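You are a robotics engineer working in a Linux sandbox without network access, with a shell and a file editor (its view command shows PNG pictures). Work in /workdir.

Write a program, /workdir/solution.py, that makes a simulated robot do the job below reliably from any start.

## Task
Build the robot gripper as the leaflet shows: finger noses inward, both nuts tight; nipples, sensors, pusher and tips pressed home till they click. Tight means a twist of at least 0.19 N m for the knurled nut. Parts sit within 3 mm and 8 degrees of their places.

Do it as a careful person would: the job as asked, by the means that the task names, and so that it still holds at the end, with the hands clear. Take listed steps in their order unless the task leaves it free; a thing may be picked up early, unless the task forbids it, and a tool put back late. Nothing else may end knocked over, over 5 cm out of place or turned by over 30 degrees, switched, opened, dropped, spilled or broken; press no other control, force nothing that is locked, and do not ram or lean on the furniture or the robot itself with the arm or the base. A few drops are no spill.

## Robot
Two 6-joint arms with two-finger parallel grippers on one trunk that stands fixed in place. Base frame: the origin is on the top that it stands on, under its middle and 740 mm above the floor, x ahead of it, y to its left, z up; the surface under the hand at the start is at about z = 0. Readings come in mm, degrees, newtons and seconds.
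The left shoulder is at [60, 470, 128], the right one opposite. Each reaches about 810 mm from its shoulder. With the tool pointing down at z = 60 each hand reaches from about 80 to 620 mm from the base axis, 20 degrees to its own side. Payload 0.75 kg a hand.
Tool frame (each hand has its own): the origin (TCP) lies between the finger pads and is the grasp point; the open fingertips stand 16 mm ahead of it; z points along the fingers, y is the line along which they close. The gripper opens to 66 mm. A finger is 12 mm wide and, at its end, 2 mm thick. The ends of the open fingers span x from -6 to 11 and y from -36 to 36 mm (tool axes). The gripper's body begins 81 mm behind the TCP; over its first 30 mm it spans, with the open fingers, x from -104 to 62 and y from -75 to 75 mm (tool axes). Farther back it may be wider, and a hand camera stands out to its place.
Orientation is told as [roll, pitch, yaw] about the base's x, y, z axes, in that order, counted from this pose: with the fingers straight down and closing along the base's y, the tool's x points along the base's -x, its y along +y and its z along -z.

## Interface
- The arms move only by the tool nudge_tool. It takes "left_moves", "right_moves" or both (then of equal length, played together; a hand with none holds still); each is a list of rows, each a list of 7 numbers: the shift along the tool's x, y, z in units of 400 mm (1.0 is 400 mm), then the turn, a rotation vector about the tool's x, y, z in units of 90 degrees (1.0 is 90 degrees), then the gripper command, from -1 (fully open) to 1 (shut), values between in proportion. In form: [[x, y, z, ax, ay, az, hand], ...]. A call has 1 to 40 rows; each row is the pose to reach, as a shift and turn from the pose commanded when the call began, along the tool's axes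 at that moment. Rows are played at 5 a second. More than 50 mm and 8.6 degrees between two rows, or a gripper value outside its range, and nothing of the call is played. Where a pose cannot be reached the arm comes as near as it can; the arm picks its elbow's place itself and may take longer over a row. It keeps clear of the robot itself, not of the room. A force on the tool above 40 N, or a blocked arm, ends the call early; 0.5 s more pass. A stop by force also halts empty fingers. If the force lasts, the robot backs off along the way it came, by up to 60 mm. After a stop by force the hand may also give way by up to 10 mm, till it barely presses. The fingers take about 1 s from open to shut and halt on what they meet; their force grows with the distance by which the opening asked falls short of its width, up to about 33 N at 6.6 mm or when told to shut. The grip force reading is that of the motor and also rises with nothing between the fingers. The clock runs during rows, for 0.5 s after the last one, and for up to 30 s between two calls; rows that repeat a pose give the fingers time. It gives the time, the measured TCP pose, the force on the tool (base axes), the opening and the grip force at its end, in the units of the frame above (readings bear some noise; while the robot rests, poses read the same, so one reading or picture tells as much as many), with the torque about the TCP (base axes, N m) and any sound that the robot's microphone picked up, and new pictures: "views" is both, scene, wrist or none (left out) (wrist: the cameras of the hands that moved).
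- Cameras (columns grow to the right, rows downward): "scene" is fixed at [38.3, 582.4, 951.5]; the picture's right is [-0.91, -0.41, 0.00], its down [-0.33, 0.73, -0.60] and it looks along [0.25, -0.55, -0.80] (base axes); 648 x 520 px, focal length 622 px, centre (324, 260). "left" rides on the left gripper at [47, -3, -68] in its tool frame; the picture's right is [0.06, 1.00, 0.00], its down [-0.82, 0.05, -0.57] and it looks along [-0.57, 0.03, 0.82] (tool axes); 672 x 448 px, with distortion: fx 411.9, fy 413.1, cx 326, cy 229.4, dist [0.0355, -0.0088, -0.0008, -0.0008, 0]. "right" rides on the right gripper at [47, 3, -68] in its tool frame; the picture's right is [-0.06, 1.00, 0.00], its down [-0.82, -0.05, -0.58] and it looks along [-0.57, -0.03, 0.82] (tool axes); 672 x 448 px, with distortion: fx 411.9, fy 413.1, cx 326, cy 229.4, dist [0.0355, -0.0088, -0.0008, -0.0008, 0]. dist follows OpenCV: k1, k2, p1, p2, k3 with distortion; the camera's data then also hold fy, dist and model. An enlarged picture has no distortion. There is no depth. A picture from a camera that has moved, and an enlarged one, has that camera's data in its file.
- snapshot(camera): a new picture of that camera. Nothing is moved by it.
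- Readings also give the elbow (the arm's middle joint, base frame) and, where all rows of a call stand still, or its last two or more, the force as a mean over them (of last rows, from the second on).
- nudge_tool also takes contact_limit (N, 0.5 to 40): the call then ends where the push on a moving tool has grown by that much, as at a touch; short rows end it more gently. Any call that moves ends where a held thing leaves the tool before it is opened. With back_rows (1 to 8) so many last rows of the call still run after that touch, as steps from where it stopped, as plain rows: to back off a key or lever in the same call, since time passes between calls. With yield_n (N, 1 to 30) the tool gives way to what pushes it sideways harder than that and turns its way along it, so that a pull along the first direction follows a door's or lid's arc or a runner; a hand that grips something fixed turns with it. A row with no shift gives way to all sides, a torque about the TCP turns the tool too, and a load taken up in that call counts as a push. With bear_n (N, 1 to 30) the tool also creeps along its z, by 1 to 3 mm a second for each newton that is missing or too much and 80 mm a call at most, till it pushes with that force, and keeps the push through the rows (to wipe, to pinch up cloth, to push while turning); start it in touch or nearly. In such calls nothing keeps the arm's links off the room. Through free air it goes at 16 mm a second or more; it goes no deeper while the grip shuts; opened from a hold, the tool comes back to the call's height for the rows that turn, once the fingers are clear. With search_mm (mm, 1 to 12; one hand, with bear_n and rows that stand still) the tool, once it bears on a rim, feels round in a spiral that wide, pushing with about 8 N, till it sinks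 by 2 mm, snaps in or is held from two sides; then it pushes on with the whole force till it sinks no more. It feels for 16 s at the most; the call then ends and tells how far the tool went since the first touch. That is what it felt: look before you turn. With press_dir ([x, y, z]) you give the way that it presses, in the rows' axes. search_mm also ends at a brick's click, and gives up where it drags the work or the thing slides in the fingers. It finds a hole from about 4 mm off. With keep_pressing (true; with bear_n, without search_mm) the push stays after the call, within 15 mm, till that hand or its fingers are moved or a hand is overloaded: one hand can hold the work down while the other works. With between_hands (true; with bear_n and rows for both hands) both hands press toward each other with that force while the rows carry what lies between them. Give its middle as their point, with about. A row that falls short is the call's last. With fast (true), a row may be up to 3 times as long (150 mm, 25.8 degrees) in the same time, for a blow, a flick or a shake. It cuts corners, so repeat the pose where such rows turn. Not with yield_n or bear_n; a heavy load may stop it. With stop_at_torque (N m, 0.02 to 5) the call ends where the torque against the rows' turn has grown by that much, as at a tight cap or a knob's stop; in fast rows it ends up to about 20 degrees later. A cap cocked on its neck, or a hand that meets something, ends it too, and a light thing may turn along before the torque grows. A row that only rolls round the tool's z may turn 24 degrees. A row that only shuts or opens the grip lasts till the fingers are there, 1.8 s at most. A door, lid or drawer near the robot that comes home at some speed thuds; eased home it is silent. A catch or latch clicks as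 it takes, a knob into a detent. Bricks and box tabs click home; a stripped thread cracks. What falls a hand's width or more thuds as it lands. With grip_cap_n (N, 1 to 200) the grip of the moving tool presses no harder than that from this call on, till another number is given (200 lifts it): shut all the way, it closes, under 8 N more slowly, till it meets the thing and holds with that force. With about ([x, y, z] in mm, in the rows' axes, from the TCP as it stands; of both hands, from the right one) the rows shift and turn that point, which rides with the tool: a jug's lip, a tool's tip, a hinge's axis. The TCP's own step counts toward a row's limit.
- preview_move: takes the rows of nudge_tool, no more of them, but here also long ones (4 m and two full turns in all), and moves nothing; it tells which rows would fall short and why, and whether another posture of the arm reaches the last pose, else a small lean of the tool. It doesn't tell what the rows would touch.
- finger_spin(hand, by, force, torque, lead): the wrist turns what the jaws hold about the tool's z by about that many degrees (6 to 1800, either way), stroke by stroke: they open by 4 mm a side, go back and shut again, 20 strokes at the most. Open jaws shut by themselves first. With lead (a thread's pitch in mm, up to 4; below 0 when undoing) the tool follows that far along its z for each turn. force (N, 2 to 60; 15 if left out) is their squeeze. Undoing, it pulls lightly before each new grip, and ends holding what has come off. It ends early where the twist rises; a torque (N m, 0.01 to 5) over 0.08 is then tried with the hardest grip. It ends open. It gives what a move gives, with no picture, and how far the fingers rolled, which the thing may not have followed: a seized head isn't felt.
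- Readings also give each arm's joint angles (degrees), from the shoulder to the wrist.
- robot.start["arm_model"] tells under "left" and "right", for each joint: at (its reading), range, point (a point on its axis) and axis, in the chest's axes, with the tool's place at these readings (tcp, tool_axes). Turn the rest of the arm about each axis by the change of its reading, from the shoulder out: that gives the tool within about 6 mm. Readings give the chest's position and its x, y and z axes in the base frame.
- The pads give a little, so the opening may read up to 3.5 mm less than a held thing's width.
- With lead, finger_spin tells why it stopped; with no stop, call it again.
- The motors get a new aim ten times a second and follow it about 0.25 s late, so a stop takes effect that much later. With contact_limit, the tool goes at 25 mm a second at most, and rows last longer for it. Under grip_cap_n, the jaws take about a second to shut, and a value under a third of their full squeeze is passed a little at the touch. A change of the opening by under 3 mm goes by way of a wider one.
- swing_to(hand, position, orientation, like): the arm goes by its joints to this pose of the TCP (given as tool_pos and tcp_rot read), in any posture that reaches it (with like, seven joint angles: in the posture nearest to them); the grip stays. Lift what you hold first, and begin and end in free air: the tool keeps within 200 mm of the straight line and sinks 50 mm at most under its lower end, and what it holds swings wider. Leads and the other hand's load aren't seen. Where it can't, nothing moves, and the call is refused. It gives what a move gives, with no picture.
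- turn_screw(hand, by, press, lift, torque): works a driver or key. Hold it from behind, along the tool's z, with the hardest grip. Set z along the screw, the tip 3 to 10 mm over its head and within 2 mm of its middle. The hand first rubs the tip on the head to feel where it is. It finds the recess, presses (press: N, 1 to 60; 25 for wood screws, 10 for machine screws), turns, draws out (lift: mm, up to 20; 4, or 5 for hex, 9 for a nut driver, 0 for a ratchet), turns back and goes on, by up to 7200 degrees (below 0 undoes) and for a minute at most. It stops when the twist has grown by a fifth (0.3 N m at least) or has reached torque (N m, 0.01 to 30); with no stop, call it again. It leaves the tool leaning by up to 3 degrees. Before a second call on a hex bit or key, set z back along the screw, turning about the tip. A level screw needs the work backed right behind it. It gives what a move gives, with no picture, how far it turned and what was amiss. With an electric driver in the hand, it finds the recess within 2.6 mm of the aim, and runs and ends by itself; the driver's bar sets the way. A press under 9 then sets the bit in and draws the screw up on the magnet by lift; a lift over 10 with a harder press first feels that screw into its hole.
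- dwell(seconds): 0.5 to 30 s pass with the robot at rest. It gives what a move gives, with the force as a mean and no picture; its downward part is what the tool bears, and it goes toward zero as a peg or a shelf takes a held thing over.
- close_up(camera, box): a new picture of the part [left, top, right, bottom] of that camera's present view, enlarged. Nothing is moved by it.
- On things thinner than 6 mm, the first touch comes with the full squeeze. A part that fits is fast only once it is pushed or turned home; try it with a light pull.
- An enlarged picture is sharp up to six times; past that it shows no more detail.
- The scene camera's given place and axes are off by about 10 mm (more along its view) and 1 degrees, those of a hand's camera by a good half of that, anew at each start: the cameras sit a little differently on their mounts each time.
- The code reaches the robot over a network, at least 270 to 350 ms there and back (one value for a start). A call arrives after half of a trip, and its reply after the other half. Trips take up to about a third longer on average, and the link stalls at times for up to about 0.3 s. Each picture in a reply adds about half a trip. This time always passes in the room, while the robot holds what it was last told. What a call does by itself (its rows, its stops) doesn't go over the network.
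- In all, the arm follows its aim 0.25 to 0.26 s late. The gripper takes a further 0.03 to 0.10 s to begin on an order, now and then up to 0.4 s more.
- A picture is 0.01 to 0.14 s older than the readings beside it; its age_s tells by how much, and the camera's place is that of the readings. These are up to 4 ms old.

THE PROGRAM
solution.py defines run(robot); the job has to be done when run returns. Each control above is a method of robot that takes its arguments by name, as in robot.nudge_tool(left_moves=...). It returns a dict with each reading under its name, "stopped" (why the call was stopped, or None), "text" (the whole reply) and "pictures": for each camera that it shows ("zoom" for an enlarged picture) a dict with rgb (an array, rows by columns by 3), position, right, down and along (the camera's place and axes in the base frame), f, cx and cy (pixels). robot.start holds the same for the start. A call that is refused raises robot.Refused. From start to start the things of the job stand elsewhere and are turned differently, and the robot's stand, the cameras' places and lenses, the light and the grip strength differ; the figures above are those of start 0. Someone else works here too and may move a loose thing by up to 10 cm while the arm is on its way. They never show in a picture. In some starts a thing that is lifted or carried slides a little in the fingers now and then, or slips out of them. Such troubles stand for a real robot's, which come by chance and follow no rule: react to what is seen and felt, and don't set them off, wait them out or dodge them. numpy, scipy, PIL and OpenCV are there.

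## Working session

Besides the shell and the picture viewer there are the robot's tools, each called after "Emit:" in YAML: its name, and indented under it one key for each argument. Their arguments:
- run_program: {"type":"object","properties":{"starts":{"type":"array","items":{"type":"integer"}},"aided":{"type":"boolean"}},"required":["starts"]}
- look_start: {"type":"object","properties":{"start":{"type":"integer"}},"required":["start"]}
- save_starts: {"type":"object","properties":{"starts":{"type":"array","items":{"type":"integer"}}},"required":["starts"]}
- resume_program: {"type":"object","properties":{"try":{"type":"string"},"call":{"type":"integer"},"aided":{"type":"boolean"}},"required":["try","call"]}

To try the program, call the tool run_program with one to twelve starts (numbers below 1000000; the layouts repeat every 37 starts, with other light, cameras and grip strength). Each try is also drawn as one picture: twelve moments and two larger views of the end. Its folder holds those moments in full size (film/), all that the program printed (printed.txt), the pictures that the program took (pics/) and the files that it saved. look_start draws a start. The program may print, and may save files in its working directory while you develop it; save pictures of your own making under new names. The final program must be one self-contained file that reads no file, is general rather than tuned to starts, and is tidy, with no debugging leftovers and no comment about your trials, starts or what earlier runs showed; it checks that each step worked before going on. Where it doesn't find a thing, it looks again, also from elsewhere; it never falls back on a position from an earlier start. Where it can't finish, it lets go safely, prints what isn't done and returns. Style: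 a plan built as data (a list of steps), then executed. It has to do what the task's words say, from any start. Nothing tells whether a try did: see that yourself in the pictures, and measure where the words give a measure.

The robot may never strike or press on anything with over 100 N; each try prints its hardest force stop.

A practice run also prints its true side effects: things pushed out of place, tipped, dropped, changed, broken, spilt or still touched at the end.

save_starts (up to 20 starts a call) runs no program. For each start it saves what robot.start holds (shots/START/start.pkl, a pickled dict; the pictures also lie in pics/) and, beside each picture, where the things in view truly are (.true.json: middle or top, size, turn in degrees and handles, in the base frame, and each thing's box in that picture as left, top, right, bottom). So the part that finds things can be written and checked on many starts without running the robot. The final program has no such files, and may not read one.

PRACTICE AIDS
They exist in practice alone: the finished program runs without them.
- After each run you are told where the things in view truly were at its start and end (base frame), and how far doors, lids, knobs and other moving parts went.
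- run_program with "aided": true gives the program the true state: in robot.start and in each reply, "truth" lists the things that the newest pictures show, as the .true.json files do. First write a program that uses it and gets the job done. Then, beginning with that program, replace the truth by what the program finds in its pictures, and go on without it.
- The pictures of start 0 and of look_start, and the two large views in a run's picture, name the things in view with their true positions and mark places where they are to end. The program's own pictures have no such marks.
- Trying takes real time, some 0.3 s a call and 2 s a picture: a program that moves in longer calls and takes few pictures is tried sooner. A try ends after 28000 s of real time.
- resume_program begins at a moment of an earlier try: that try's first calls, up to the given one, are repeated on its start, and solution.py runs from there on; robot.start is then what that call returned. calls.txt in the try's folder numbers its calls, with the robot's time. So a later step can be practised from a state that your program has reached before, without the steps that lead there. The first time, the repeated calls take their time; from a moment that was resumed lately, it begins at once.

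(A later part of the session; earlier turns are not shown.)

View /tmp/e1100.png

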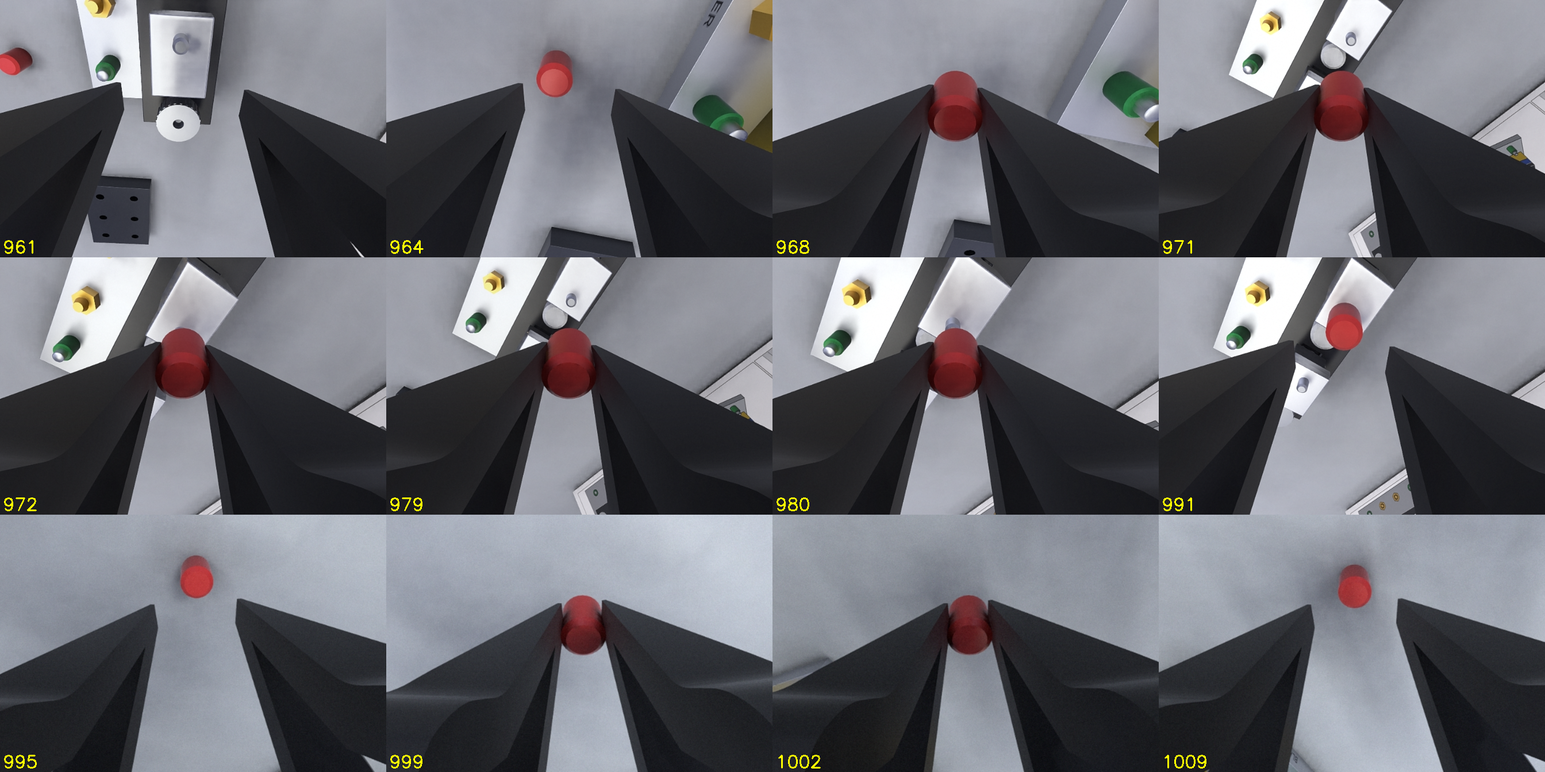

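View /tmp/e600.png

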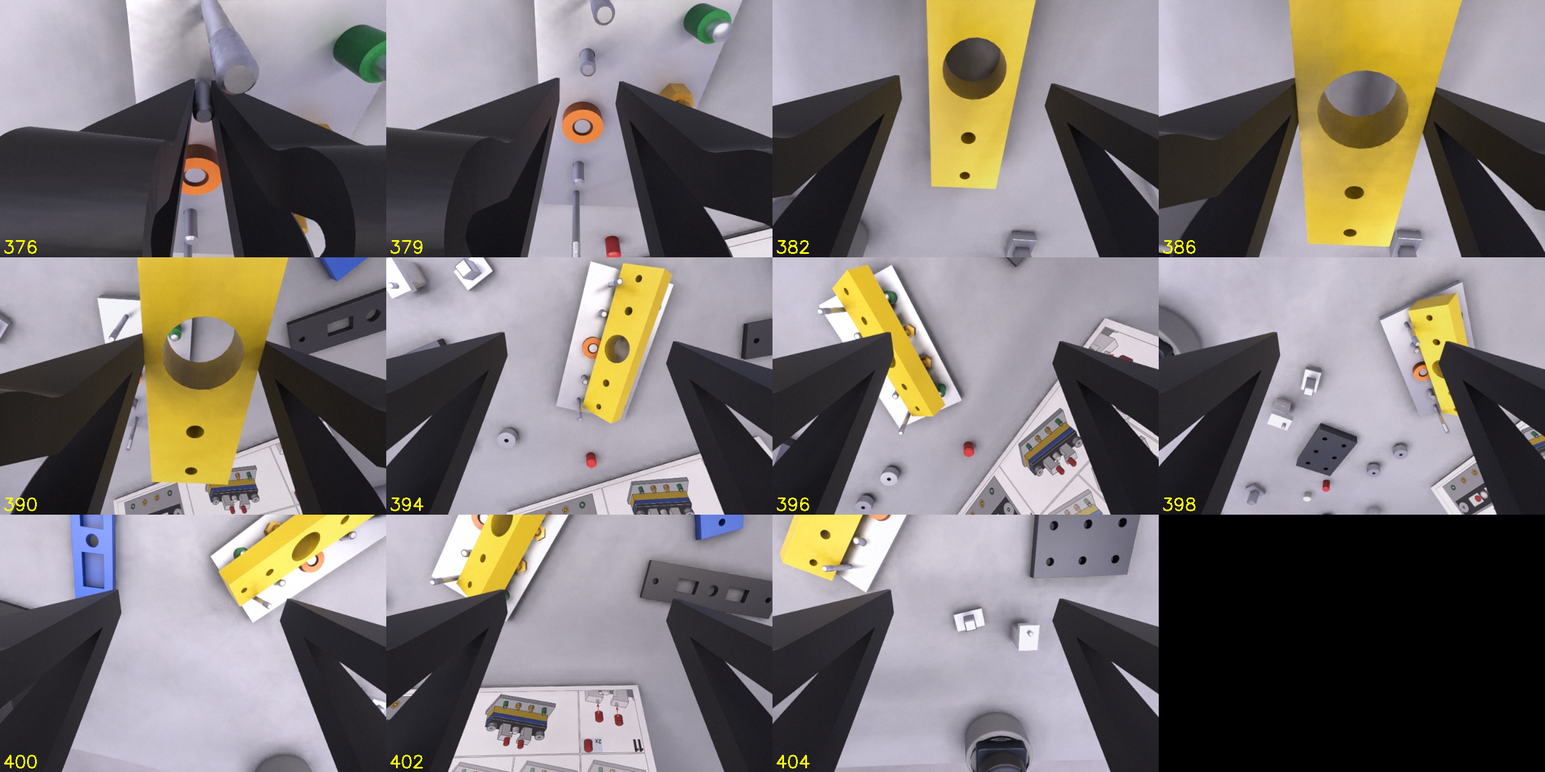

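```bash
cd /workdir && cat src/a_geom.py src/b_parts.py
```

```text
"""Builds the robot gripper of the leaflet with two soft arms and their hand cameras.

Lengths are in mm and angles in degrees; poses are 4 x 4 matrices.
"""
import itertools
from collections import Counter
from dataclasses import dataclass, replace
from functools import cache, cached_property

import cv2
import numpy as np
from scipy.linalg import block_diag
from scipy.optimize import lsq_linear
from scipy.spatial import ConvexHull
from scipy.spatial.transform import Rotation

# ---------------------------------------------------------------- geometry

UP = np.array([0.0, 0.0, 1.0])
RAD = np.pi / 180


def turn(vector):
    """Rotation matrix of a rotation vector."""
    return cv2.Rodrigues(np.asarray(vector, float) * RAD)[0]


def turn_vector(matrix):
    return Rotation.from_matrix(matrix[:3, :3]).as_rotvec(degrees=True)


def pose(position=(0, 0, 0), rotation=None):
    result = np.eye(4)
    result[:3, 3] = position
    if rotation is not None:
        result[:3, :3] = rotation
    return result


def flat_pose(x, y, z=0.0, yaw=0.0):
    return pose((x, y, z), turn((0, 0, yaw)))


def inverse(frame):
    return pose(-frame[:3, :3].T @ frame[:3, 3], frame[:3, :3].T)


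def apply(frame, points):
    return np.asarray(points, float) @ frame[:3, :3].T + frame[:3, 3]


def shifted(frame, shift):
    return pose(frame[:3, 3] + shift, frame[:3, :3])


def nudged(frame, twist):
    """The frame after a shift and a turn along its own axes."""
    return frame @ pose(twist[:3], turn(twist[3:]))


def twist_between(first, second):
    step = inverse(first) @ second
    return np.r_[step[:3, 3], turn_vector(step)]


def retell(frame):
    """The matrix that tells a twist of the outer axes along the axes of this frame."""
    result = np.zeros((6, 6))
    result[:3, :3] = result[3:, 3:] = frame[:3, :3].T
    result[:3, 3:] = frame[:3, :3].T @ np.cross(frame[:3, 3], np.eye(3)) * RAD
    return result


def spread(*deviations):
    """The covariance of independent errors."""
    return np.diag(np.square(np.array(deviations, float)))


def yaw_of(frame):
    return np.degrees(np.arctan2(frame[1, 0] - frame[0, 1], frame[0, 0] + frame[1, 1]))


def levelled(frame, height=0.0):
    return flat_pose(frame[0, 3], frame[1, 3], height, yaw_of(frame))


def lean_of(frame):
    return np.degrees(np.arccos(np.clip(frame[2, 2], -1, 1)))


def length(vectors):
    return np.linalg.norm(vectors, axis=-1)


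def unit(vectors):
    return vectors / np.maximum(length(vectors), 1e-9)[..., None]


def turn_onto(first, second):
    """The smallest rotation that takes one direction to another."""
    axis = np.cross(first, second)
    if length(axis) < 1e-9:
        axis = np.cross(first, (1.0, 0.0, 0.01))
    return turn(unit(axis) * np.degrees(np.arccos(np.clip(np.dot(first, second), -1, 1))))


# ---------------------------------------------------------------- shapes

def polygon(radius, corners, x=0.0, y=0.0):
    angles = np.arange(corners) * 2 * np.pi / corners
    return np.c_[x + radius * np.cos(angles), y + radius * np.sin(angles)]


def rectangle(size_x, size_y, x=0.0, y=0.0):
    return np.array([(1, 1), (-1, 1), (-1, -1), (1, -1)]) * (size_x / 2, size_y / 2) + (x, y)


def at_height(outline, z):
    return np.c_[outline, np.full(len(outline), float(z))]


def moved_edges(frame, rows):
    """Rows of a point and a direction each, told in the outer axes."""
    return np.c_[apply(frame, rows[:, :3]), rows[:, 3:] @ frame[:3, :3].T]


class Shape:
    """Convex solids, and the edges of them that a camera can see."""

    FACES = 14

    def __init__(self):
        self.members = [(self, pose())]
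        self.solids, self.lines, self.circles, self.cones = [], [], [], []
        self.planes = np.zeros((0, self.FACES, 4))
        self.corners = np.zeros((0, 3))
        self._creases = {}

    @property
    def rest(self):
        """The pose of the part itself, which may lie tipped, in this shape."""
        return self.members[0][1]

    @property
    def is_round(self):
        return all(not shape.lines and abs(frame[2, 2]) > 0.99 for shape, frame in self.members)

    def solid(self, corners, planes=None):
        if planes is None:
            planes = np.unique(ConvexHull(corners).equations.round(4), axis=0)
        self.planes = np.r_[self.planes, np.resize(planes, (1, self.FACES, 4))]
        self.solids.append(corners)
        self.corners = np.r_[self.corners, corners]
        self.middle = (self.corners.min(0) + self.corners.max(0)) / 2
        self.radius = length(self.corners - self.middle).max()
        return self

    def loop(self, outline, z):
        corners = at_height(outline, z)
        self.lines += zip(corners, np.roll(corners, 1, 0))
        return self

    def prism(self, outline, low, high, top=None):
        top = outline if top is None else top
        self.lines += zip(at_height(outline, low), at_height(top, high))
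        if top is outline:
            self.loop(outline, low)
        return self.loop(top, high).solid(np.r_[at_height(outline, low), at_height(top, high)])

    def lathe(self, profile, x=0.0, y=0.0):
        """A turned body, from its (radius, height) pairs."""
        self.circles += [(x, y, z, r) for r, z in profile]
        for (r0, z0), (r1, z1) in zip(profile, profile[1:]):
            if z1 > z0:
                self.cones.append((x, y, r0, z0, r1, z1))
                self.solid(np.r_[at_height(polygon(r0, 12, x, y), z0),
                                 at_height(polygon(r1, 12, x, y), z1)])
        return self

    def holes(self, radius, z, places):
        self.circles += [(x, y, z, radius) for x, y in places]
        return self

    def distances(self, points):
        """About how far each point (own frame) is from the shape; below zero inside it."""
        return (self.planes[..., :3] @ points.T + self.planes[..., 3:]).max(1).min(0)

    def hides(self, points, eye, grow=-0.12):
        """Which of the points this shape hides from the eye (both in its own frame)."""
        hidden = np.zeros(len(points), bool)
        rays = unit(points - eye)
        near = length(np.cross(rays, self.middle - eye)) < self.radius + abs(grow) + 1
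        if near.any():
            normals = self.planes[..., :3].reshape(-1, 3).astype(np.float32)
            offsets = (self.planes[..., 3].ravel() - grow).astype(np.float32)
            shape = (-1,) + self.planes.shape[:2]
            start = (points[near].astype(np.float32) @ normals.T + offsets).reshape(shape)
            slope = (normals @ eye.astype(np.float32) + offsets).reshape(shape) - start
            crossing = -start / np.where(abs(slope) < 1e-6, np.float32(1e-6), slope)
            inward = slope <= -1e-6
            enter = np.where(inward, crossing, 0).max(2).clip(0)
            leave = np.where(inward, 1, crossing).min(2).clip(None, 1)
            hidden[near] = (enter < leave).any(1)
        return hidden

    @staticmethod
    def _along(lines, spacing):
        rows = [np.zeros((0, 6))]
        for start, end in lines:
            count = int(round(length(end - start) / spacing))
            if count:
                share = (np.arange(count)[:, None] + 0.5) / count
                rows.append(np.c_[start + share * (end - start),
                                  np.tile(unit(end - start), (count, 1))])
        return np.concatenate(rows)

    def _own_creases(self, spacing):
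        rows = [self._along(self.lines, spacing)]
        for x, y, z, radius in self.circles:
            apart = np.array(self.circles) - (x, y, z, radius)
            blurred = (abs(apart).max(1) < spacing) & (apart[:, 3] > 0)
            if not blurred.any():
                ring = polygon(1, max(6, int(2 * np.pi * radius / spacing)))
                rows.append(np.c_[at_height(ring * radius + (x, y), z),
                                  at_height(ring[:, ::-1] * (-1, 1), 0)])
        return np.concatenate(rows)

    def _own_outlines(self, eye, spacing):
        outlines = []
        for x, y, r0, z0, r1, z1 in self.cones:
            reach = np.hypot(eye[0] - x, eye[1] - y)
            radius = r0 + (r1 - r0) * (eye[2] - z0) / (z1 - z0)
            if abs(radius) < reach:
                for side in (-1, 1):
                    angle = np.arctan2(eye[1] - y, eye[0] - x) + side * np.arccos(radius / reach)
                    c, s = np.cos(angle), np.sin(angle)
                    outlines.append((np.array([x + r0 * c, y + r0 * s, z0]),
                                     np.array([x + r1 * c, y + r1 * s, z1])))
        return self._along(outlines, spacing)

    def creases(self, spacing):
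        if spacing not in self._creases:
            self._creases[spacing] = np.concatenate(
                [moved_edges(frame, shape._own_creases(spacing)) for shape, frame in self.members])
        return self._creases[spacing]

    def edges(self, eye, spacing):
        """Points on the edges and on the outlines for this eye, and their directions."""
        spacing = 2 ** (round(2 * np.log2(spacing)) / 2)
        rows = np.concatenate([self.creases(spacing)] + [
            moved_edges(frame, shape._own_outlines(apply(inverse(frame), eye), spacing))
            for shape, frame in self.members])
        return rows[:, :3], rows[:, 3:]

    @cached_property
    def centre_of_mass(self):
        axes = np.linspace(self.corners.min(0), self.corners.max(0), 41)[1::2]
        grid = np.array(list(itertools.product(*axes.T)))
        return grid[self.distances(grid) < 0].mean(0)


def group(members):
    """Several shapes, each at its frame, taken as one."""
    whole = Shape()
    whole.members = members
    for shape, frame in members:
        for corners, planes in zip(shape.solids, shape.planes):
            whole.solid(apply(frame, corners), planes @ inverse(frame))
    return whole


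def tipped(shape, down):
    """The shape on the table, with this direction of its own pointing down."""
    rotation = turn_onto(down, -UP)
    centre = rotation @ shape.centre_of_mass
    return group([(shape, pose((-centre[0], -centre[1], (shape.corners @ down).max()), rotation))])

# ---------------------------------------------------------------- the parts

STUD_X, DOWEL_X, SLIDE_X, STACK_Y, PORT_Y = 74, 42, 33, 22, -32
FLANGE_TOP, STUD_TOP = 14, 74
FINGER_PIN_X = 12.3


def pair(x, y=0):
    return [(-x, y), (x, y)]


def flange_shape():
    shape = Shape().prism(rectangle(184, 100), 0.2, FLANGE_TOP - 0.2)
    shape.holes(4.15, FLANGE_TOP - 0.2, pair(21, PORT_Y) + pair(63, PORT_Y) + pair(DOWEL_X, STACK_Y))
    for x, y in pair(STUD_X, STACK_Y):
        shape.lathe([(2.9, FLANGE_TOP), (2.9, STUD_TOP - 1.2), (1.8, STUD_TOP)], x, y)
    return shape.lathe([(6, FLANGE_TOP), (6, 20.8), (4.9, 21.9)], 0, STACK_Y)


def plate_shape(height, bore, window=None):
    shape = Shape().prism(rectangle(172, 46), 0, height)
    shape.holes(3.55, height, pair(STUD_X)).holes(bore, height, [(0, 0)])
    if window is None:
        return shape.holes(4.4, height, pair(DOWEL_X))
    for x, y in pair(SLIDE_X):
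        shape.loop(rectangle(*window, x, y), height)
    return shape


def finger_shape():
    shape = Shape().prism(rectangle(24, 24), 0, 30.3).loop(rectangle(24, 24), 15.5)
    shape.loop(rectangle(15, 15), 0)
    shape.prism(rectangle(32.7, 24, 4.35), 30.3, 39.9)
    return shape.lathe([(3, 40), (3, 47), (2, 48)], FINGER_PIN_X)


def leaflet_shape():
    shape = Shape()
    face = np.array([(0, -210, 0), (0, 210, 0), (130, 210, 282), (130, -210, 282)], float)
    shape.lines += zip(face, np.roll(face, 1, 0))
    return shape.solid(np.r_[face, face[:2] + (195, 0, 0)])


SHAPES = {
    "leaflet": leaflet_shape(),
    "trunk": Shape().lathe([(56, 0), (56, 40), (42, 40), (42, 100), (25, 100), (25, 600)]),
    "mount": Shape().prism(polygon(109, 16)[1::2], 0, 9).lathe([(68, 9), (68, 82), (55, 82), (55, 160)]),
    "flange": flange_shape(),
    "rack": Shape().prism(rectangle(111.7, 73.7), 0, 16).holes(
        4.1, 16, list(itertools.product((-38, 0, 38), (-19, 19)))),
    "housing": plate_shape(24, 15.9),
    "guide": plate_shape(14, 7.05, (39.7, 25.6)),
    "cover": plate_shape(8.7, 7.05, (26, 16.2)),
    "sensor": Shape().lathe([(3, 0), (4, 1), (4, 10), (7, 10), (7, 27), (6, 28), (4, 28), (4, 35),
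                             (3, 36)]),
    "nipple": Shape().lathe([(3, 0), (3.95, 1), (3.95, 10)]).prism(polygon(8.6, 6), 10, 22).lathe(
        [(3.5, 22), (3.5, 26), (4.6, 26), (3.2, 33)]),
    "ring": Shape().lathe([(13, 0), (13, 10), (6.5, 10)]),
    "pin": Shape().lathe([(3, 0), (4, 1), (4, 28.5), (2.55, 30)]),
    "piston": Shape().lathe([(15.5, 0.3), (15.5, 2.7), (15.5, 5.8), (15.5, 11), (6, 11), (6, 38.5),
                             (4.7, 39.9), (3, 39.9), (3, 47), (2, 48)]),
    "slide": Shape().prism(rectangle(38, 24), 0, 8.7).prism(rectangle(14.1, 14.1), 8.7, 34.4).prism(
        rectangle(14.1, 14.1), 34.4, 35.9, rectangle(11.1, 11.1)),
    "pusher": Shape().lathe([(3.2, 0), (9, 0), (9, 12.9), (7, 14.9)]),
    "nut": Shape().lathe([(3.25, 0), (7, 0), (7, 6), (13, 6), (13, 18), (3.25, 18)]),
    "finger": finger_shape(),
    "tip": Shape().lathe([(3.2, 0), (8, 0), (8, 18.1), (6, 20.1)]),
}

SYMMETRY = {"flange": 360, "leaflet": 360, "finger": 360, "rack": 180, "housing": 180, "guide": 180,
            "cover": 180, "slide": 180, "nipple": 60}
LARGE = {"flange": 1, "rack": 1, "housing": 1, "guide": 1, "cover": 1}
SMALL = {"sensor": 2, "nipple": 2, "ring": 1, "pin": 2, "piston": 1, "slide": 2, "pusher": 1,
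         "nut": 2, "finger": 2, "tip": 2}
CAPS = ("pusher", "tip")
TINTS = {"housing": (0.11, 1.0), "guide": (-0.4, -0.6), "nipple": (0.22, 0.7), "sensor": (-0.45, 0.3),
         "ring": (0.5, 0.55), "tip": (0.9, 0.0)}
WEIGHTS = {"housing": 4.5, "guide": 2.5, "cover": 1.7, "slide": 0.8, "finger": 0.7}  # newtons


@cache
def rests(kind):
    """The part's shapes as it may come to rest on the table, from upright to upside down."""
    shape, found = SHAPES[kind], {}
    corners = shape.corners - shape.centre_of_mass
    rocked = unit(at_height(polygon(0.4, 12), 1))
    for down in ConvexHull(corners).equations[:, :3]:
        steady = (corners @ turn_onto(UP, down) @ rocked.T).max(0).min() > (corners @ down).max()
        if steady and down[2] > -0.99 and (kind != "ring" or down[2] < 0.99):
            if shape.is_round:
                down = np.array([length(down[:2]), 0, down[2]])
            side = round(np.degrees(np.arctan2(down[1], down[0] + 1e-6))) % SYMMETRY.get(kind, 360)
            found.setdefault((round(down[2], 2), side), down)
    return [shape] + [tipped(shape, down) for _, down in sorted(found.items())]
```

```bash
cd /workdir && cat src/c_view.py src/f_arm.py src/g_survey.py
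```

```text
# ---------------------------------------------------------------- pictures

def camera_pose(data):
    axes = Rotation.from_matrix(np.transpose([data["right"], data["down"], data["along"]]))
    return pose(data["position"], axes.as_matrix())


class Picture:
    """One picture with its lens; all points are in the camera's frame."""

    def __init__(self, data):
        self.focal = np.array([data["f"], data.get("fy", data["f"])], float)
        self.centre = np.array([data["cx"], data["cy"]], float) - 0.5
        self.dist = np.array(data.get("dist", np.zeros(5)), float)
        self._fine = cv2.GaussianBlur(np.asarray(data["rgb"]).astype(np.uint16) * 256, (7, 7), 0.7)
        self.size = np.array(self._fine.shape[1::-1])
        steps = length(self.smooth[::3, 2:] - self.smooth[::3, :-2]) / 2
        self.grain = float(np.median(steps)) + 0.35
        self.glare = cv2.erode(self.smooth.min(2), np.ones((3, 3))) > 248
        self.blocked = np.zeros(self.size[::-1], bool)
        self._ridges = {}

    @property
    def smooth(self):
        return self._fine / np.float32(256)

    def _bend(self, flat):
        k1, k2, p1, p2 = self.dist[:4]
        x, y = flat[..., 0], flat[..., 1]
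        r2 = np.minimum(x * x + y * y, 1.5)
        radial = k1 * r2 + k2 * r2 * r2
        return np.stack([x * radial + 2 * p1 * x * y + p2 * (r2 + 2 * x * x),
                         y * radial + 2 * p2 * x * y + p1 * (r2 + 2 * y * y)], -1)

    def project(self, points):
        flat = points[..., :2] / np.maximum(points[..., 2:], 1.0)
        return (flat + self._bend(flat.clip(-1.2, 1.2))) * self.focal + self.centre

    def rays(self, pixels):
        bent = (np.asarray(pixels, float) - self.centre) / self.focal
        flat = bent - self._bend(bent - self._bend(bent))
        return np.concatenate([flat, np.ones(flat.shape[:-1] + (1,))], -1)

    def shows(self, pixels, margin=3):
        inside = ((pixels >= margin) & (pixels <= self.size - 1 - margin)).all(-1)
        cells = np.clip(pixels.round().astype(int), 0, self.size - 1)
        return inside & ~self.blocked[cells[..., 1], cells[..., 0]]

    def sample(self, pixels):
        pixels = pixels.astype(np.float32)
        return cv2.remap(self._fine, pixels[..., 0], pixels[..., 1], cv2.INTER_LINEAR,
                         borderMode=cv2.BORDER_REPLICATE) / np.float32(256)

    def colours(self, where):
        return self._fine[where] / np.float32(256)

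    def cover(self, placed, grow=0):
        """Which pixels the (shape, frame) pairs cover."""
        mask = np.zeros(self.size[::-1], np.uint8)
        for shape, frame in placed:
            for solid in shape.solids:
                seen = apply(frame, solid)
                if seen[:, 2].max() > 5:
                    corners = self.project(seen).clip(-3e4, 3e4).round().astype(np.int32)
                    cv2.fillConvexPoly(mask, cv2.convexHull(corners), 1)
        brush = cv2.getStructuringElement(cv2.MORPH_ELLIPSE, (2 * abs(grow) + 1,) * 2)
        return (cv2.dilate if grow > 0 else cv2.erode)(mask, brush) > 0

    def outline(self, shape, frame, others=(), gap=4.0):
        """The shape's visible edge points (own frame), their pixels and their normals there."""
        distance = max(length(apply(frame, shape.middle)), 60)
        points, ways = shape.edges(inverse(frame)[:3, 3], gap * distance / self.focal[0])
        seen = apply(frame, points)
        pixels = self.project(seen)
        along = self.project(seen + 0.1 * ways @ frame[:3, :3].T) - pixels
        keep = self.shows(pixels) & (seen[:, 2] > 15)
        keep &= length(along) > 0.02 * self.focal[0] / np.maximum(seen[:, 2], 15)
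        for other, other_frame in [(shape, frame), *others]:
            if keep.any():
                back = inverse(other_frame)
                keep[keep] = ~other.hides(apply(back, seen[keep]), back[:3, 3])
        return points[keep], pixels[keep], unit(along[keep])[:, ::-1] * (1, -1)

    def find_edges(self, pixels, normals, reach):
        """For each pixel: how far along its normal the likeliest edge lies, and how clear it is."""
        if not len(pixels):
            return np.zeros(0), np.zeros(0)
        steps = np.arange(-np.ceil(reach) - 2, np.ceil(reach) + 2.1, 0.5)
        line = pixels[:, None] + steps[:, None] * normals[:, None]
        aside = normals[:, None, ::-1] * (1.3, -1.3)
        profile = (self.sample(line - aside) + self.sample(line) + self.sample(line + aside)) / 3
        slope = length(profile[:, 4:] - profile[:, :-4] + profile[:, 3:-1] - profile[:, 1:-3]) / 3
        before, middle, after, steps = slope[:, :-2], slope[:, 1:-1], slope[:, 2:], steps[3:-3]
        clear = np.maximum(middle / self.grain - 1.0, 0)
        clear = np.where((middle >= before) & (middle > after), clear / (clear + 2.0), 0)
        best = (clear * np.exp(-(steps / reach) ** 2)).argmax(1)
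        pick = np.arange(len(pixels)), best
        bend = np.minimum(before[pick] - 2 * middle[pick] + after[pick], -1e-6)
        fine = np.clip(0.25 * (before[pick] - after[pick]) / bend, -0.3, 0.3)
        return steps[best] + fine, clear[pick]

    @cached_property
    def gradient(self):
        """How sharp an edge each pixel lies on (in grains), and the angle of its normal."""
        dx = cv2.Sobel(self.smooth, -1, 1, 0, scale=1 / 8)
        dy = cv2.Sobel(self.smooth, -1, 0, 1, scale=1 / 8)
        broad = np.hypot(*(length(cv2.GaussianBlur(d, (0, 0), 4)) for d in (dx, dy)))
        even = cv2.GaussianBlur((dx * dx - dy * dy).sum(2), (0, 0), 0.8)
        odd = cv2.GaussianBlur(2 * (dx * dy).sum(2), (0, 0), 0.8)
        return np.float16([(np.hypot(even, odd) ** 0.5 - broad) / self.grain, np.arctan2(odd, even) / 2])

    def ridges(self, scale):
        """For eight directions, a shrunken map of where an edge of that direction is near."""
        if scale not in self._ridges:
            strength, angle = np.float32(self.gradient)
            clear = np.maximum(strength - 0.8, 0) * ~self.blocked
            clear = clear / (clear + 1.0)
            maps = []
            for index in range(8):
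                layer = clear * np.maximum(np.cos(2 * angle - np.float32(index * np.pi / 4)), 0) ** 2
                layer = cv2.GaussianBlur(layer, (0, 0), 0.7)
                layer = cv2.dilate(layer, np.ones((2 * scale - 1,) * 2))[::scale, ::scale]
                maps.append(cv2.GaussianBlur(layer, (0, 0), 0.7))
            maps = np.array(maps)
            self._ridges[scale] = np.int8((120 * (maps - 0.5 * np.roll(maps, 4, 0))).round())
        return self._ridges[scale]

    def likely_shifts(self, shape, frame, radius, scale=1, others=(), count=3):
        """The best (score, pixel shift) pairs for laying the shape's edges on the picture's."""
        _, pixels, normals = self.outline(shape, frame, others, 2.0 + scale)
        if len(pixels) < 8:
            return []
        skip = len(pixels) // 250 + 1
        pixels, normals = pixels[::skip], normals[::skip]
        span = int(min(radius, 200) / scale) + 1
        cells = (pixels / scale).round().astype(int)
        low, high = cells.min(0) - span, cells.max(0) + span + 1
        maps = self.ridges(scale)
        window = np.zeros((8, *(high - low)[::-1]), np.float32)
        part = maps[:, max(low[1], 0):high[1], max(low[0], 0):high[0]]
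        left, top = np.maximum(-low, 0)
        window[:, top:top + part.shape[1], left:left + part.shape[2]] = part
        layers = (np.arctan2(normals[:, 1], normals[:, 0]) * 8 / np.pi).round().astype(int) % 8
        side = 2 * span + 1
        score = sum(window[layer, y:y + side, x:x + side]
                    for layer, (x, y) in zip(layers, cells - span - low)) / len(cells)
        rows, columns = np.nonzero(score >= cv2.dilate(score, np.ones((5, 5))))
        order = np.argsort(-score[rows, columns])[:count]
        return [(float(score[rows[i], columns[i]]), scale * (np.array([columns[i], rows[i]]) - span))
                for i in order]

    def swung(self, frame, point, shift):
        """The frame turned about the camera so that its point moves by so many pixels."""
        seen = apply(frame, point)
        pixel = self.project(seen).clip(0, self.size)
        return pose(rotation=turn_onto(unit(self.rays(pixel)), unit(self.rays(pixel + shift)))) @ frame

    def match(self, shape, frame, reach, others=(), gap=4.0):
        points, pixels, normals = self.outline(shape, frame, others, gap)
        offsets, clear = self.find_edges(pixels, normals, reach)
        worth = np.where(self.glare[tuple(pixels.round().astype(int).T[::-1])], 0.25, 1.0)
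        return Match(self, frame, points, pixels + offsets[:, None] * normals, normals, clear, worth)

    def fit(self, shape, frame, slack, reaches=(6, 4, 2.5, 1.5), others=(), anchor=None):
        """Lays the shape on the picture's edges; slack is the covariance of the anchor."""
        anchor = frame if anchor is None else anchor
        hold = np.linalg.inv(slack)
        for reach in reaches:
            match = self.match(shape, frame, reach, others)
            if len(match.points) < 6:
                break
            for _ in range(3):
                stiffness, pull = match.equations(frame, reach)
                frame = nudged(frame, np.linalg.solve(
                    stiffness + hold, pull - hold @ twist_between(anchor, frame)))
        return self.match(shape, frame, 1.5, others)

    def seek(self, shape, frame, slack, others=(), yaws=None, tries=2):
        """The best match of the shape within three deviations of where it is expected."""
        zoom = self.focal[0] / max(apply(frame, shape.middle)[2], 60)
        radius = 3 * np.sqrt(np.linalg.eigvalsh(slack[:3, :3])[-1]) * zoom
        scale = int(np.clip(min(radius / 12, shape.radius * zoom / 20), 1, 4))
        step = np.degrees((2 + 2 * scale) / (shape.radius * zoom))
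        span = min(2.5 * np.sqrt(slack[5, 5]), 180) if yaws is None else yaws / 2
        count = 0 if shape.is_round else round(span / step)
        guesses = []
        for yaw in np.arange(-count, count + 1) * step:
            turned = frame @ flat_pose(0, 0, 0, yaw)
            guesses += [(score, turned, shift)
                        for score, shift in self.likely_shifts(shape, turned, radius, scale, others, 2)]
        best = self.fit(shape, frame, slack, (3, 2, 1.5), others)
        for _, turned, shift in sorted(guesses, key=lambda guess: -guess[0])[:tries]:
            reaches = (12, 8, 5, 3, 2, 1.5)[4 - scale:]
            match = self.fit(shape, self.swung(turned, shape.middle, shift), slack, reaches, others, turned)
            best = max(best, match, key=lambda option: option.evidence)
        return best


@dataclass
class Match:
    """Edge points of a shape, each paired with an edge of the picture; in glare they are worth little."""
    picture: Picture
    frame: np.ndarray
    points: np.ndarray
    found: np.ndarray
    normals: np.ndarray
    clear: np.ndarray
    worth: np.ndarray

    def errors(self, frame):
        pixels = self.picture.project(apply(frame, self.points))
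        return ((self.found - pixels) * self.normals).sum(1)

    def equations(self, frame, reach):
        """Normal equations for a twist of the shape along its own axes."""
        seen = apply(frame, self.points)
        across = self.normals * self.picture.focal / seen[:, 2:]
        push = np.c_[across, -(across * seen[:, :2]).sum(1) / seen[:, 2]] @ frame[:3, :3]
        slopes = np.c_[push, np.cross(self.points, push) * RAD]
        errors = self.errors(frame)
        scatter = 0.2 + 0.25 * reach
        weights = self.clear / (1 + (errors / scatter) ** 2) ** 1.5 / (1.5 * scatter) ** 2
        return slopes.T @ (slopes * weights[:, None]), slopes.T @ (weights * errors)

    def sighting(self):
        """The frame that the picture alone tells, and how firmly it tells each of six ways."""
        stiffness, pull = self.equations(self.frame, 1.5)
        return nudged(self.frame, np.linalg.solve(stiffness + 0.1 * np.eye(6), pull)), stiffness

    @cached_property
    def scores(self):
        near = np.exp(-0.5 * (self.errors(self.frame) / 0.9) ** 2)
        return np.minimum(self.clear / 0.35, self.worth) * near

    @property
    def quality(self):
        """The share of the expected edges that the picture bears out."""
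        return float(self.scores.sum() / self.worth.sum()) if len(self.points) >= 6 else 0.0

    @property
    def weakest(self):
        """That share among the edges of the direction that fits worst."""
        weights = (self.normals @ polygon(1, 12)[:6].T) ** 4
        return float(np.min((self.scores @ weights + 4 * self.quality) / (self.worth @ weights + 4)))

    @property
    def evidence(self):
        return (self.quality - 0.4) * np.sqrt(self.worth.sum())


# ---------------------------------------------------------------- moving an arm

TRAVEL_HEIGHT = 200.0
SAG = np.array([0.0, 0.15, 0.145, 1.0, 1.0, 1.0])  # degrees for one N m of the arm's own weight
GIVE = np.array([0.27, 0.25, 0.3, 0.55, 0.55, 0.55])  # degrees that a joint yields to one N m more
ROW_UNITS = np.array([400, 400, 400, 90, 90, 90])
WIDEST = 66.0


class Mishap(Exception):
    """Something did not go as planned; the step has to be taken up again."""


TROUBLES = Mishap, ValueError  # the latter where a fit or a choice has nothing to go on


class Arm:
    """One arm, told in true poses; it allows for the sag, the give and the friction of its joints."""

    def __init__(self, robot, side):
        self.robot, self.side = robot, side
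        self.sign = 1 if side == "left" else -1
        mount = inverse(self._read_tool(robot.start)) @ camera_pose(robot.start["pictures"][side])
        self.chain = TrueChain((60, 470 * self.sign, 128), mount)
        self.glare = Picture(robot.start["pictures"][side]).glare.mean()
        self.asked, self.gripped, self.load = WIDEST, 0.0, 0.0
        self.part = self.held = None
        self.ways = np.zeros(6)
        self.heard = ""
        self._note(robot.start)
        self.aim = self.joints

    def _read_tool(self, reply):
        rotation = Rotation.from_euler("xyz", reply[self.side + "_tcp_rot"], degrees=True)
        return pose(reply[self.side + "_tool_pos"], rotation.as_matrix() @ TOOL_DOWN)

    def _note(self, reply):
        read = self._read_tool(reply)
        self.reply = reply
        self.joints = self.chain.joints(read)
        self.opening = reply[self.side + "_opening"]
        self.twist = -read[:3, 2] @ reply[self.side + "_ft_torque"]
        self.heard += reply.get("heard") or ""

    def _check(self, reply):
        self._note(reply)
        if self.reply["stopped"]:
            self.aim = self.joints
        if self.opening < self.gripped - 3.5:
            self.part, self.gripped, self.load = None, 0.0, 0.0
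            raise Mishap("the part slipped out of the fingers")
        if self.reply["stopped"]:
            raise Mishap(self.reply["stopped"])

    def _send(self, twists, **options):
        grip = float(np.clip(1 - 2 * self.asked / WIDEST, -1, 1))
        rows = [(twist / ROW_UNITS).tolist() + [grip] for twist in twists]
        try:
            self._check(self.robot.nudge_tool(**{self.side + "_moves": rows}, **options))
        except self.robot.Refused as refusal:
            raise Mishap(f"a move was refused ({refusal})") from None

    @property
    def tool(self):
        return self.chain.true_tool(self.joints)

    @property
    def body(self):
        """Where the held part is."""
        return self.tool @ self.held

    @property
    def clicked(self):
        """Whether a part was heard to click home, and not to come loose after that."""
        return self.heard.rfind("snap") > self.heard.rfind("pop")

    def polar(self, radius, bearing, yaw=0.0, lean=0.0, height=235.0):
        """A pose told from the shoulder, with angles counted toward the other arm."""
        place = self.chain.shoulder + turn((0, 0, -self.sign * bearing)) @ (radius, 0, 0)
        return pose((*place[:2], height), tool_rotation(-self.sign * (bearing + yaw), lean))

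    def margin(self, tool):
        """How many degrees the tightest joint has to spare at this pose."""
        joints = self.chain.readings_for(tool)
        return min((joints - JOINT_LOW).min(), (JOINT_HIGH - joints).min())

    def crowding(self, tool):
        """How deep the hand is in the zones round the trunk and its own mount where it may be held off."""
        hand = apply(tool, (0, 0, -50))[:2]
        return max(135 - length(hand), 195 - length(hand - self.chain.shoulder[:2]), 0)

    def is_held_off(self, tool):
        """Whether the robot would keep the hand from this pose to guard its own body."""
        if not self.crowding(tool):
            return False
        twist = twist_between(self.chain.tool(self.aim), self.chain.tool(self.chain.readings_for(tool)))
        try:
            reply = self.robot.preview_move(**{self.side + "_moves": [(twist / ROW_UNITS).tolist() + [0.0]]})
        except self.robot.Refused:
            return True
        return "no clear posture" in reply["text"]

    def raised(self, tool, height):
        """The pose so much higher; it slants off the arm's mount, and draws in and tilts as the reach asks."""
        height, inward = max(height, 0), (self.chain.shoulder - tool[:3, 3]) * (1, 1, 0)
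        tool = shifted(tool, UP * height - unit(inward) * np.clip(165 - length(inward), 0, 0.6 * height))
        while self.chain.readings_for(tool)[2] < JOINT_LOW[2] + 2:
            tool = shifted(tool, 2 * unit(inward))
        return self.chain.true_tool(self.chain.readings_for(tool).clip(JOINT_LOW - 3, JOINT_HIGH + 3))

    def lead(self, joints, push=0.0):
        """How far the aim has to be ahead of joints that go on their ways and push down so hard."""
        weight = self.chain.weight(joints)
        friction = np.array([0.3, 0.17 + 0.083 * abs(weight[1]), 0.45, 0.1, 0.06, 0.25])
        borne = (push - self.load) * self.chain.levers(joints)[:, 2]
        return friction * self.ways - SAG * weight - GIVE * borne

    def swing(self, tool):
        """Goes to the pose by the joints; row by row, if the robot finds no way itself."""
        joints = self.chain.readings_for(tool)
        self.ways = np.sign(joints - self.joints)
        aim = joints + self.lead(joints)
        goal = self.chain.tool(aim)
        angles = Rotation.from_matrix(goal[:3, :3] @ TOOL_DOWN).as_euler("xyz", degrees=True)
        like = np.insert(aim * (-self.sign, 1, 1, -self.sign, 1, -self.sign), 2, 0)
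        try:
            self._check(self.robot.swing_to(hand=self.side, position=goal[:3, 3].tolist(),
                                            orientation=angles.tolist(), like=like.tolist()))
            self.aim = aim + self.joints - joints
        except self.robot.Refused:
            log(N(), 'SWING REFUSED', self.joints, joints)
            way = np.linspace(self.joints, joints, int(abs(joints - self.joints).sum() / 4) + 2)
            for first in range(1, len(way), 25):
                self.play(way[first:first + 25])

    def play(self, path, push=0.0, free=1.0, **options):
        """Plays a row for each set of joint readings.

        Of what the joints miss in the end, the share `free` is laid to the arm and the rest to a touch.
        """
        start, last, twists = self.chain.tool(self.aim), self.joints, [np.zeros(6)]
        for index, joints in enumerate(path):
            moving = abs(joints - last) > 0.03
            self.ways = np.where(moving, np.sign(joints - last), self.ways)
            last = np.where(moving, joints, last)
            if push:
                self.ways[1:3] = 1
            aim = joints + self.lead(joints, push * min((index + 1) / min(len(path), 4), 1))
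            twist = twist_between(start, self.chain.tool(aim))
            step = twist - twists[-1]
            count = int(max(length(step[:3]) / 48, length(step[3:]) / 8)) + 1
            twists += list(np.linspace(twists[-1], twist, count + 1)[1:])
        self._send(twists[1:], **options)
        self.aim = aim + free * (self.joints - path[-1])

    def glide(self, tool, step=25.0, **options):
        """A straight move through free air."""
        start = self.tool
        twist = twist_between(start, tool)
        count = min(int(max(length(twist[:3]) / step, length(twist[3:]) / 6)) + 1, 30)
        path = [self.chain.readings_for(nudged(start, twist * (index + 1) / count))
                for index in range(count)]
        self.play(path + path[-1:], **options)

    def miss(self, tool, point):
        return apply(tool, point) - apply(self.tool, point)

    def steer(self, tool, point, rub=0.0, **options):
        """A short move of the tool's point, then a spiral of radius `rub` made by the wrist.

        The wrist also does the work of heavy joints that would have to turn back.
        """
        wanted = np.r_[self.miss(tool, point), turn_vector(tool @ inverse(self.tool))]
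        if length(wanted[:3]) > 30 or length(wanted[3:]) > 12:
            raise Mishap("the hand does not get there")
        true = self.chain.joints(self.tool)
        _, points, axes = self.chain.walk(true)
        slopes = np.c_[np.cross(axes, apply(self.tool, point) - points) * RAD, axes].T
        care = np.array([1, 1, 0.4, 1, 1, 1])
        onward = np.r_[self.ways[:3], 0, 0, 0]
        for bounds in (np.where(onward > 0, 0, -20), np.where(onward < 0, 0, 20)), (-20, 20):
            best = lsq_linear(slopes * care[:, None], wanted * care, bounds, method="bvls")
            if best.cost < 0.6:
                break
        goal = self.joints + best.x
        path = list(np.linspace(self.joints, goal, int(length(wanted[:3]) / 4) + 3)[1:])
        for row in np.arange(1, 6.5 * rub):
            circling = np.array([np.cos(0.9 * row), np.sin(0.9 * row), 0.35 * np.sin(0.55 * row)])
            wrist = np.linalg.solve(slopes[FLAT, 3:], circling * (1 + row / 6.5 * (1 - 1 / rub)))
            path.append(goal + np.r_[0, 0, 0, wrist])
        self.play(path + [goal] * bool(rub), **options)

    def press(self, push, **options):
        """Pushes straight down on what the hand or its load touches."""
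        self.ways = np.zeros(6)
        self.play([self.joints] * 6, push, free=0, **options)

    def relax(self, push):
        """Takes all but this push off the hand, so that it stays where it is when the fingers open."""
        self.ways, self.load = np.zeros(6), 0.0
        self.play([self.joints] * 2, push, free=0)

    def roll(self, by, rests=0, **options):
        """Turns the last joint alone."""
        count = int(abs(by) / 20) + 1
        angles = np.r_[np.arange(1, count + 1) * by / count, [by] * rests]
        self._send(np.outer(angles, (0, 0, 0, 0, 0, 1)), **options)
        self.ways[5] = np.sign(by)
        self.aim = self.aim + (0, 0, 0, 0, 0, by)

    def set_jaws(self, opening, **options):
        self.asked, self.gripped = opening, 0.0
        self._send([np.zeros(6)], **options)

    def look(self):
        if self.side not in self.reply["pictures"]:
            self._send([np.zeros(6)], views="wrist")
        return Shot(self.reply["pictures"][self.side], self.chain, self.joints, self.opening)

SURVEY = [(180, 15, 0, -15), (300, -5, 30, -15), (360, 5, 0, 0), (360, 25, -30, -15), (420, 35, 30, -15),
          (420, 35, -30, -15), (440, 48, -60, 10), (420, 55, -30, -15), (300, 45, -150, -15),
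          (300, 65, 0, 0), (470, 65, 120, -15), (360, 65, 150, -15), (300, 45, 120, -15),
          (240, 35, 150, -15)]
PARKED = (200, 0)


def find_leaflet(data):
    """The leaflet as the scene camera shows it."""
    picture, shape, camera = Picture(data), SHAPES["leaflet"], camera_pose(data)
    best = max((picture.seek(shape, inverse(camera) @ flat_pose(x, y), spread(25, 25, 10, 1, 1, 4))
                for x in (470, 560, 650) for y in (-200, -100, 0, 100, 200, 300)),
               key=lambda match: match.evidence)
    place = camera @ best.frame
    ray = place[:3, 3] - camera[:3, 3]
    return Thing("leaflet", levelled(shifted(place, -ray * place[2, 3] / ray[2])))


def survey(robot, arms):
    """Looks the table over with each arm in turn, and makes the map."""
    for arm in arms:
        arm.swing(arm.polar(*PARKED))
    fixtures = [Thing("trunk", pose())] + [Thing("mount", flat_pose(*arm.chain.shoulder[:2])) for arm in arms]
    fixtures.append(find_leaflet(robot.snapshot(camera="scene")["pictures"]["scene"]))
    table = Map([arm.chain for arm in arms], fixtures)
    for arm in arms:
        half = Map([arm.chain], fixtures)
        half.see_jaws(robot.snapshot(camera=arm.side)["pictures"][arm.side], arm.chain, arm.opening)
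        for view in SURVEY:
            arm.swing(arm.polar(*view))
            half.shots.append(arm.look())
        arm.swing(arm.polar(*PARKED))
        half.calibrate()
        table.take_in(half)
    table.study()
    return table
```

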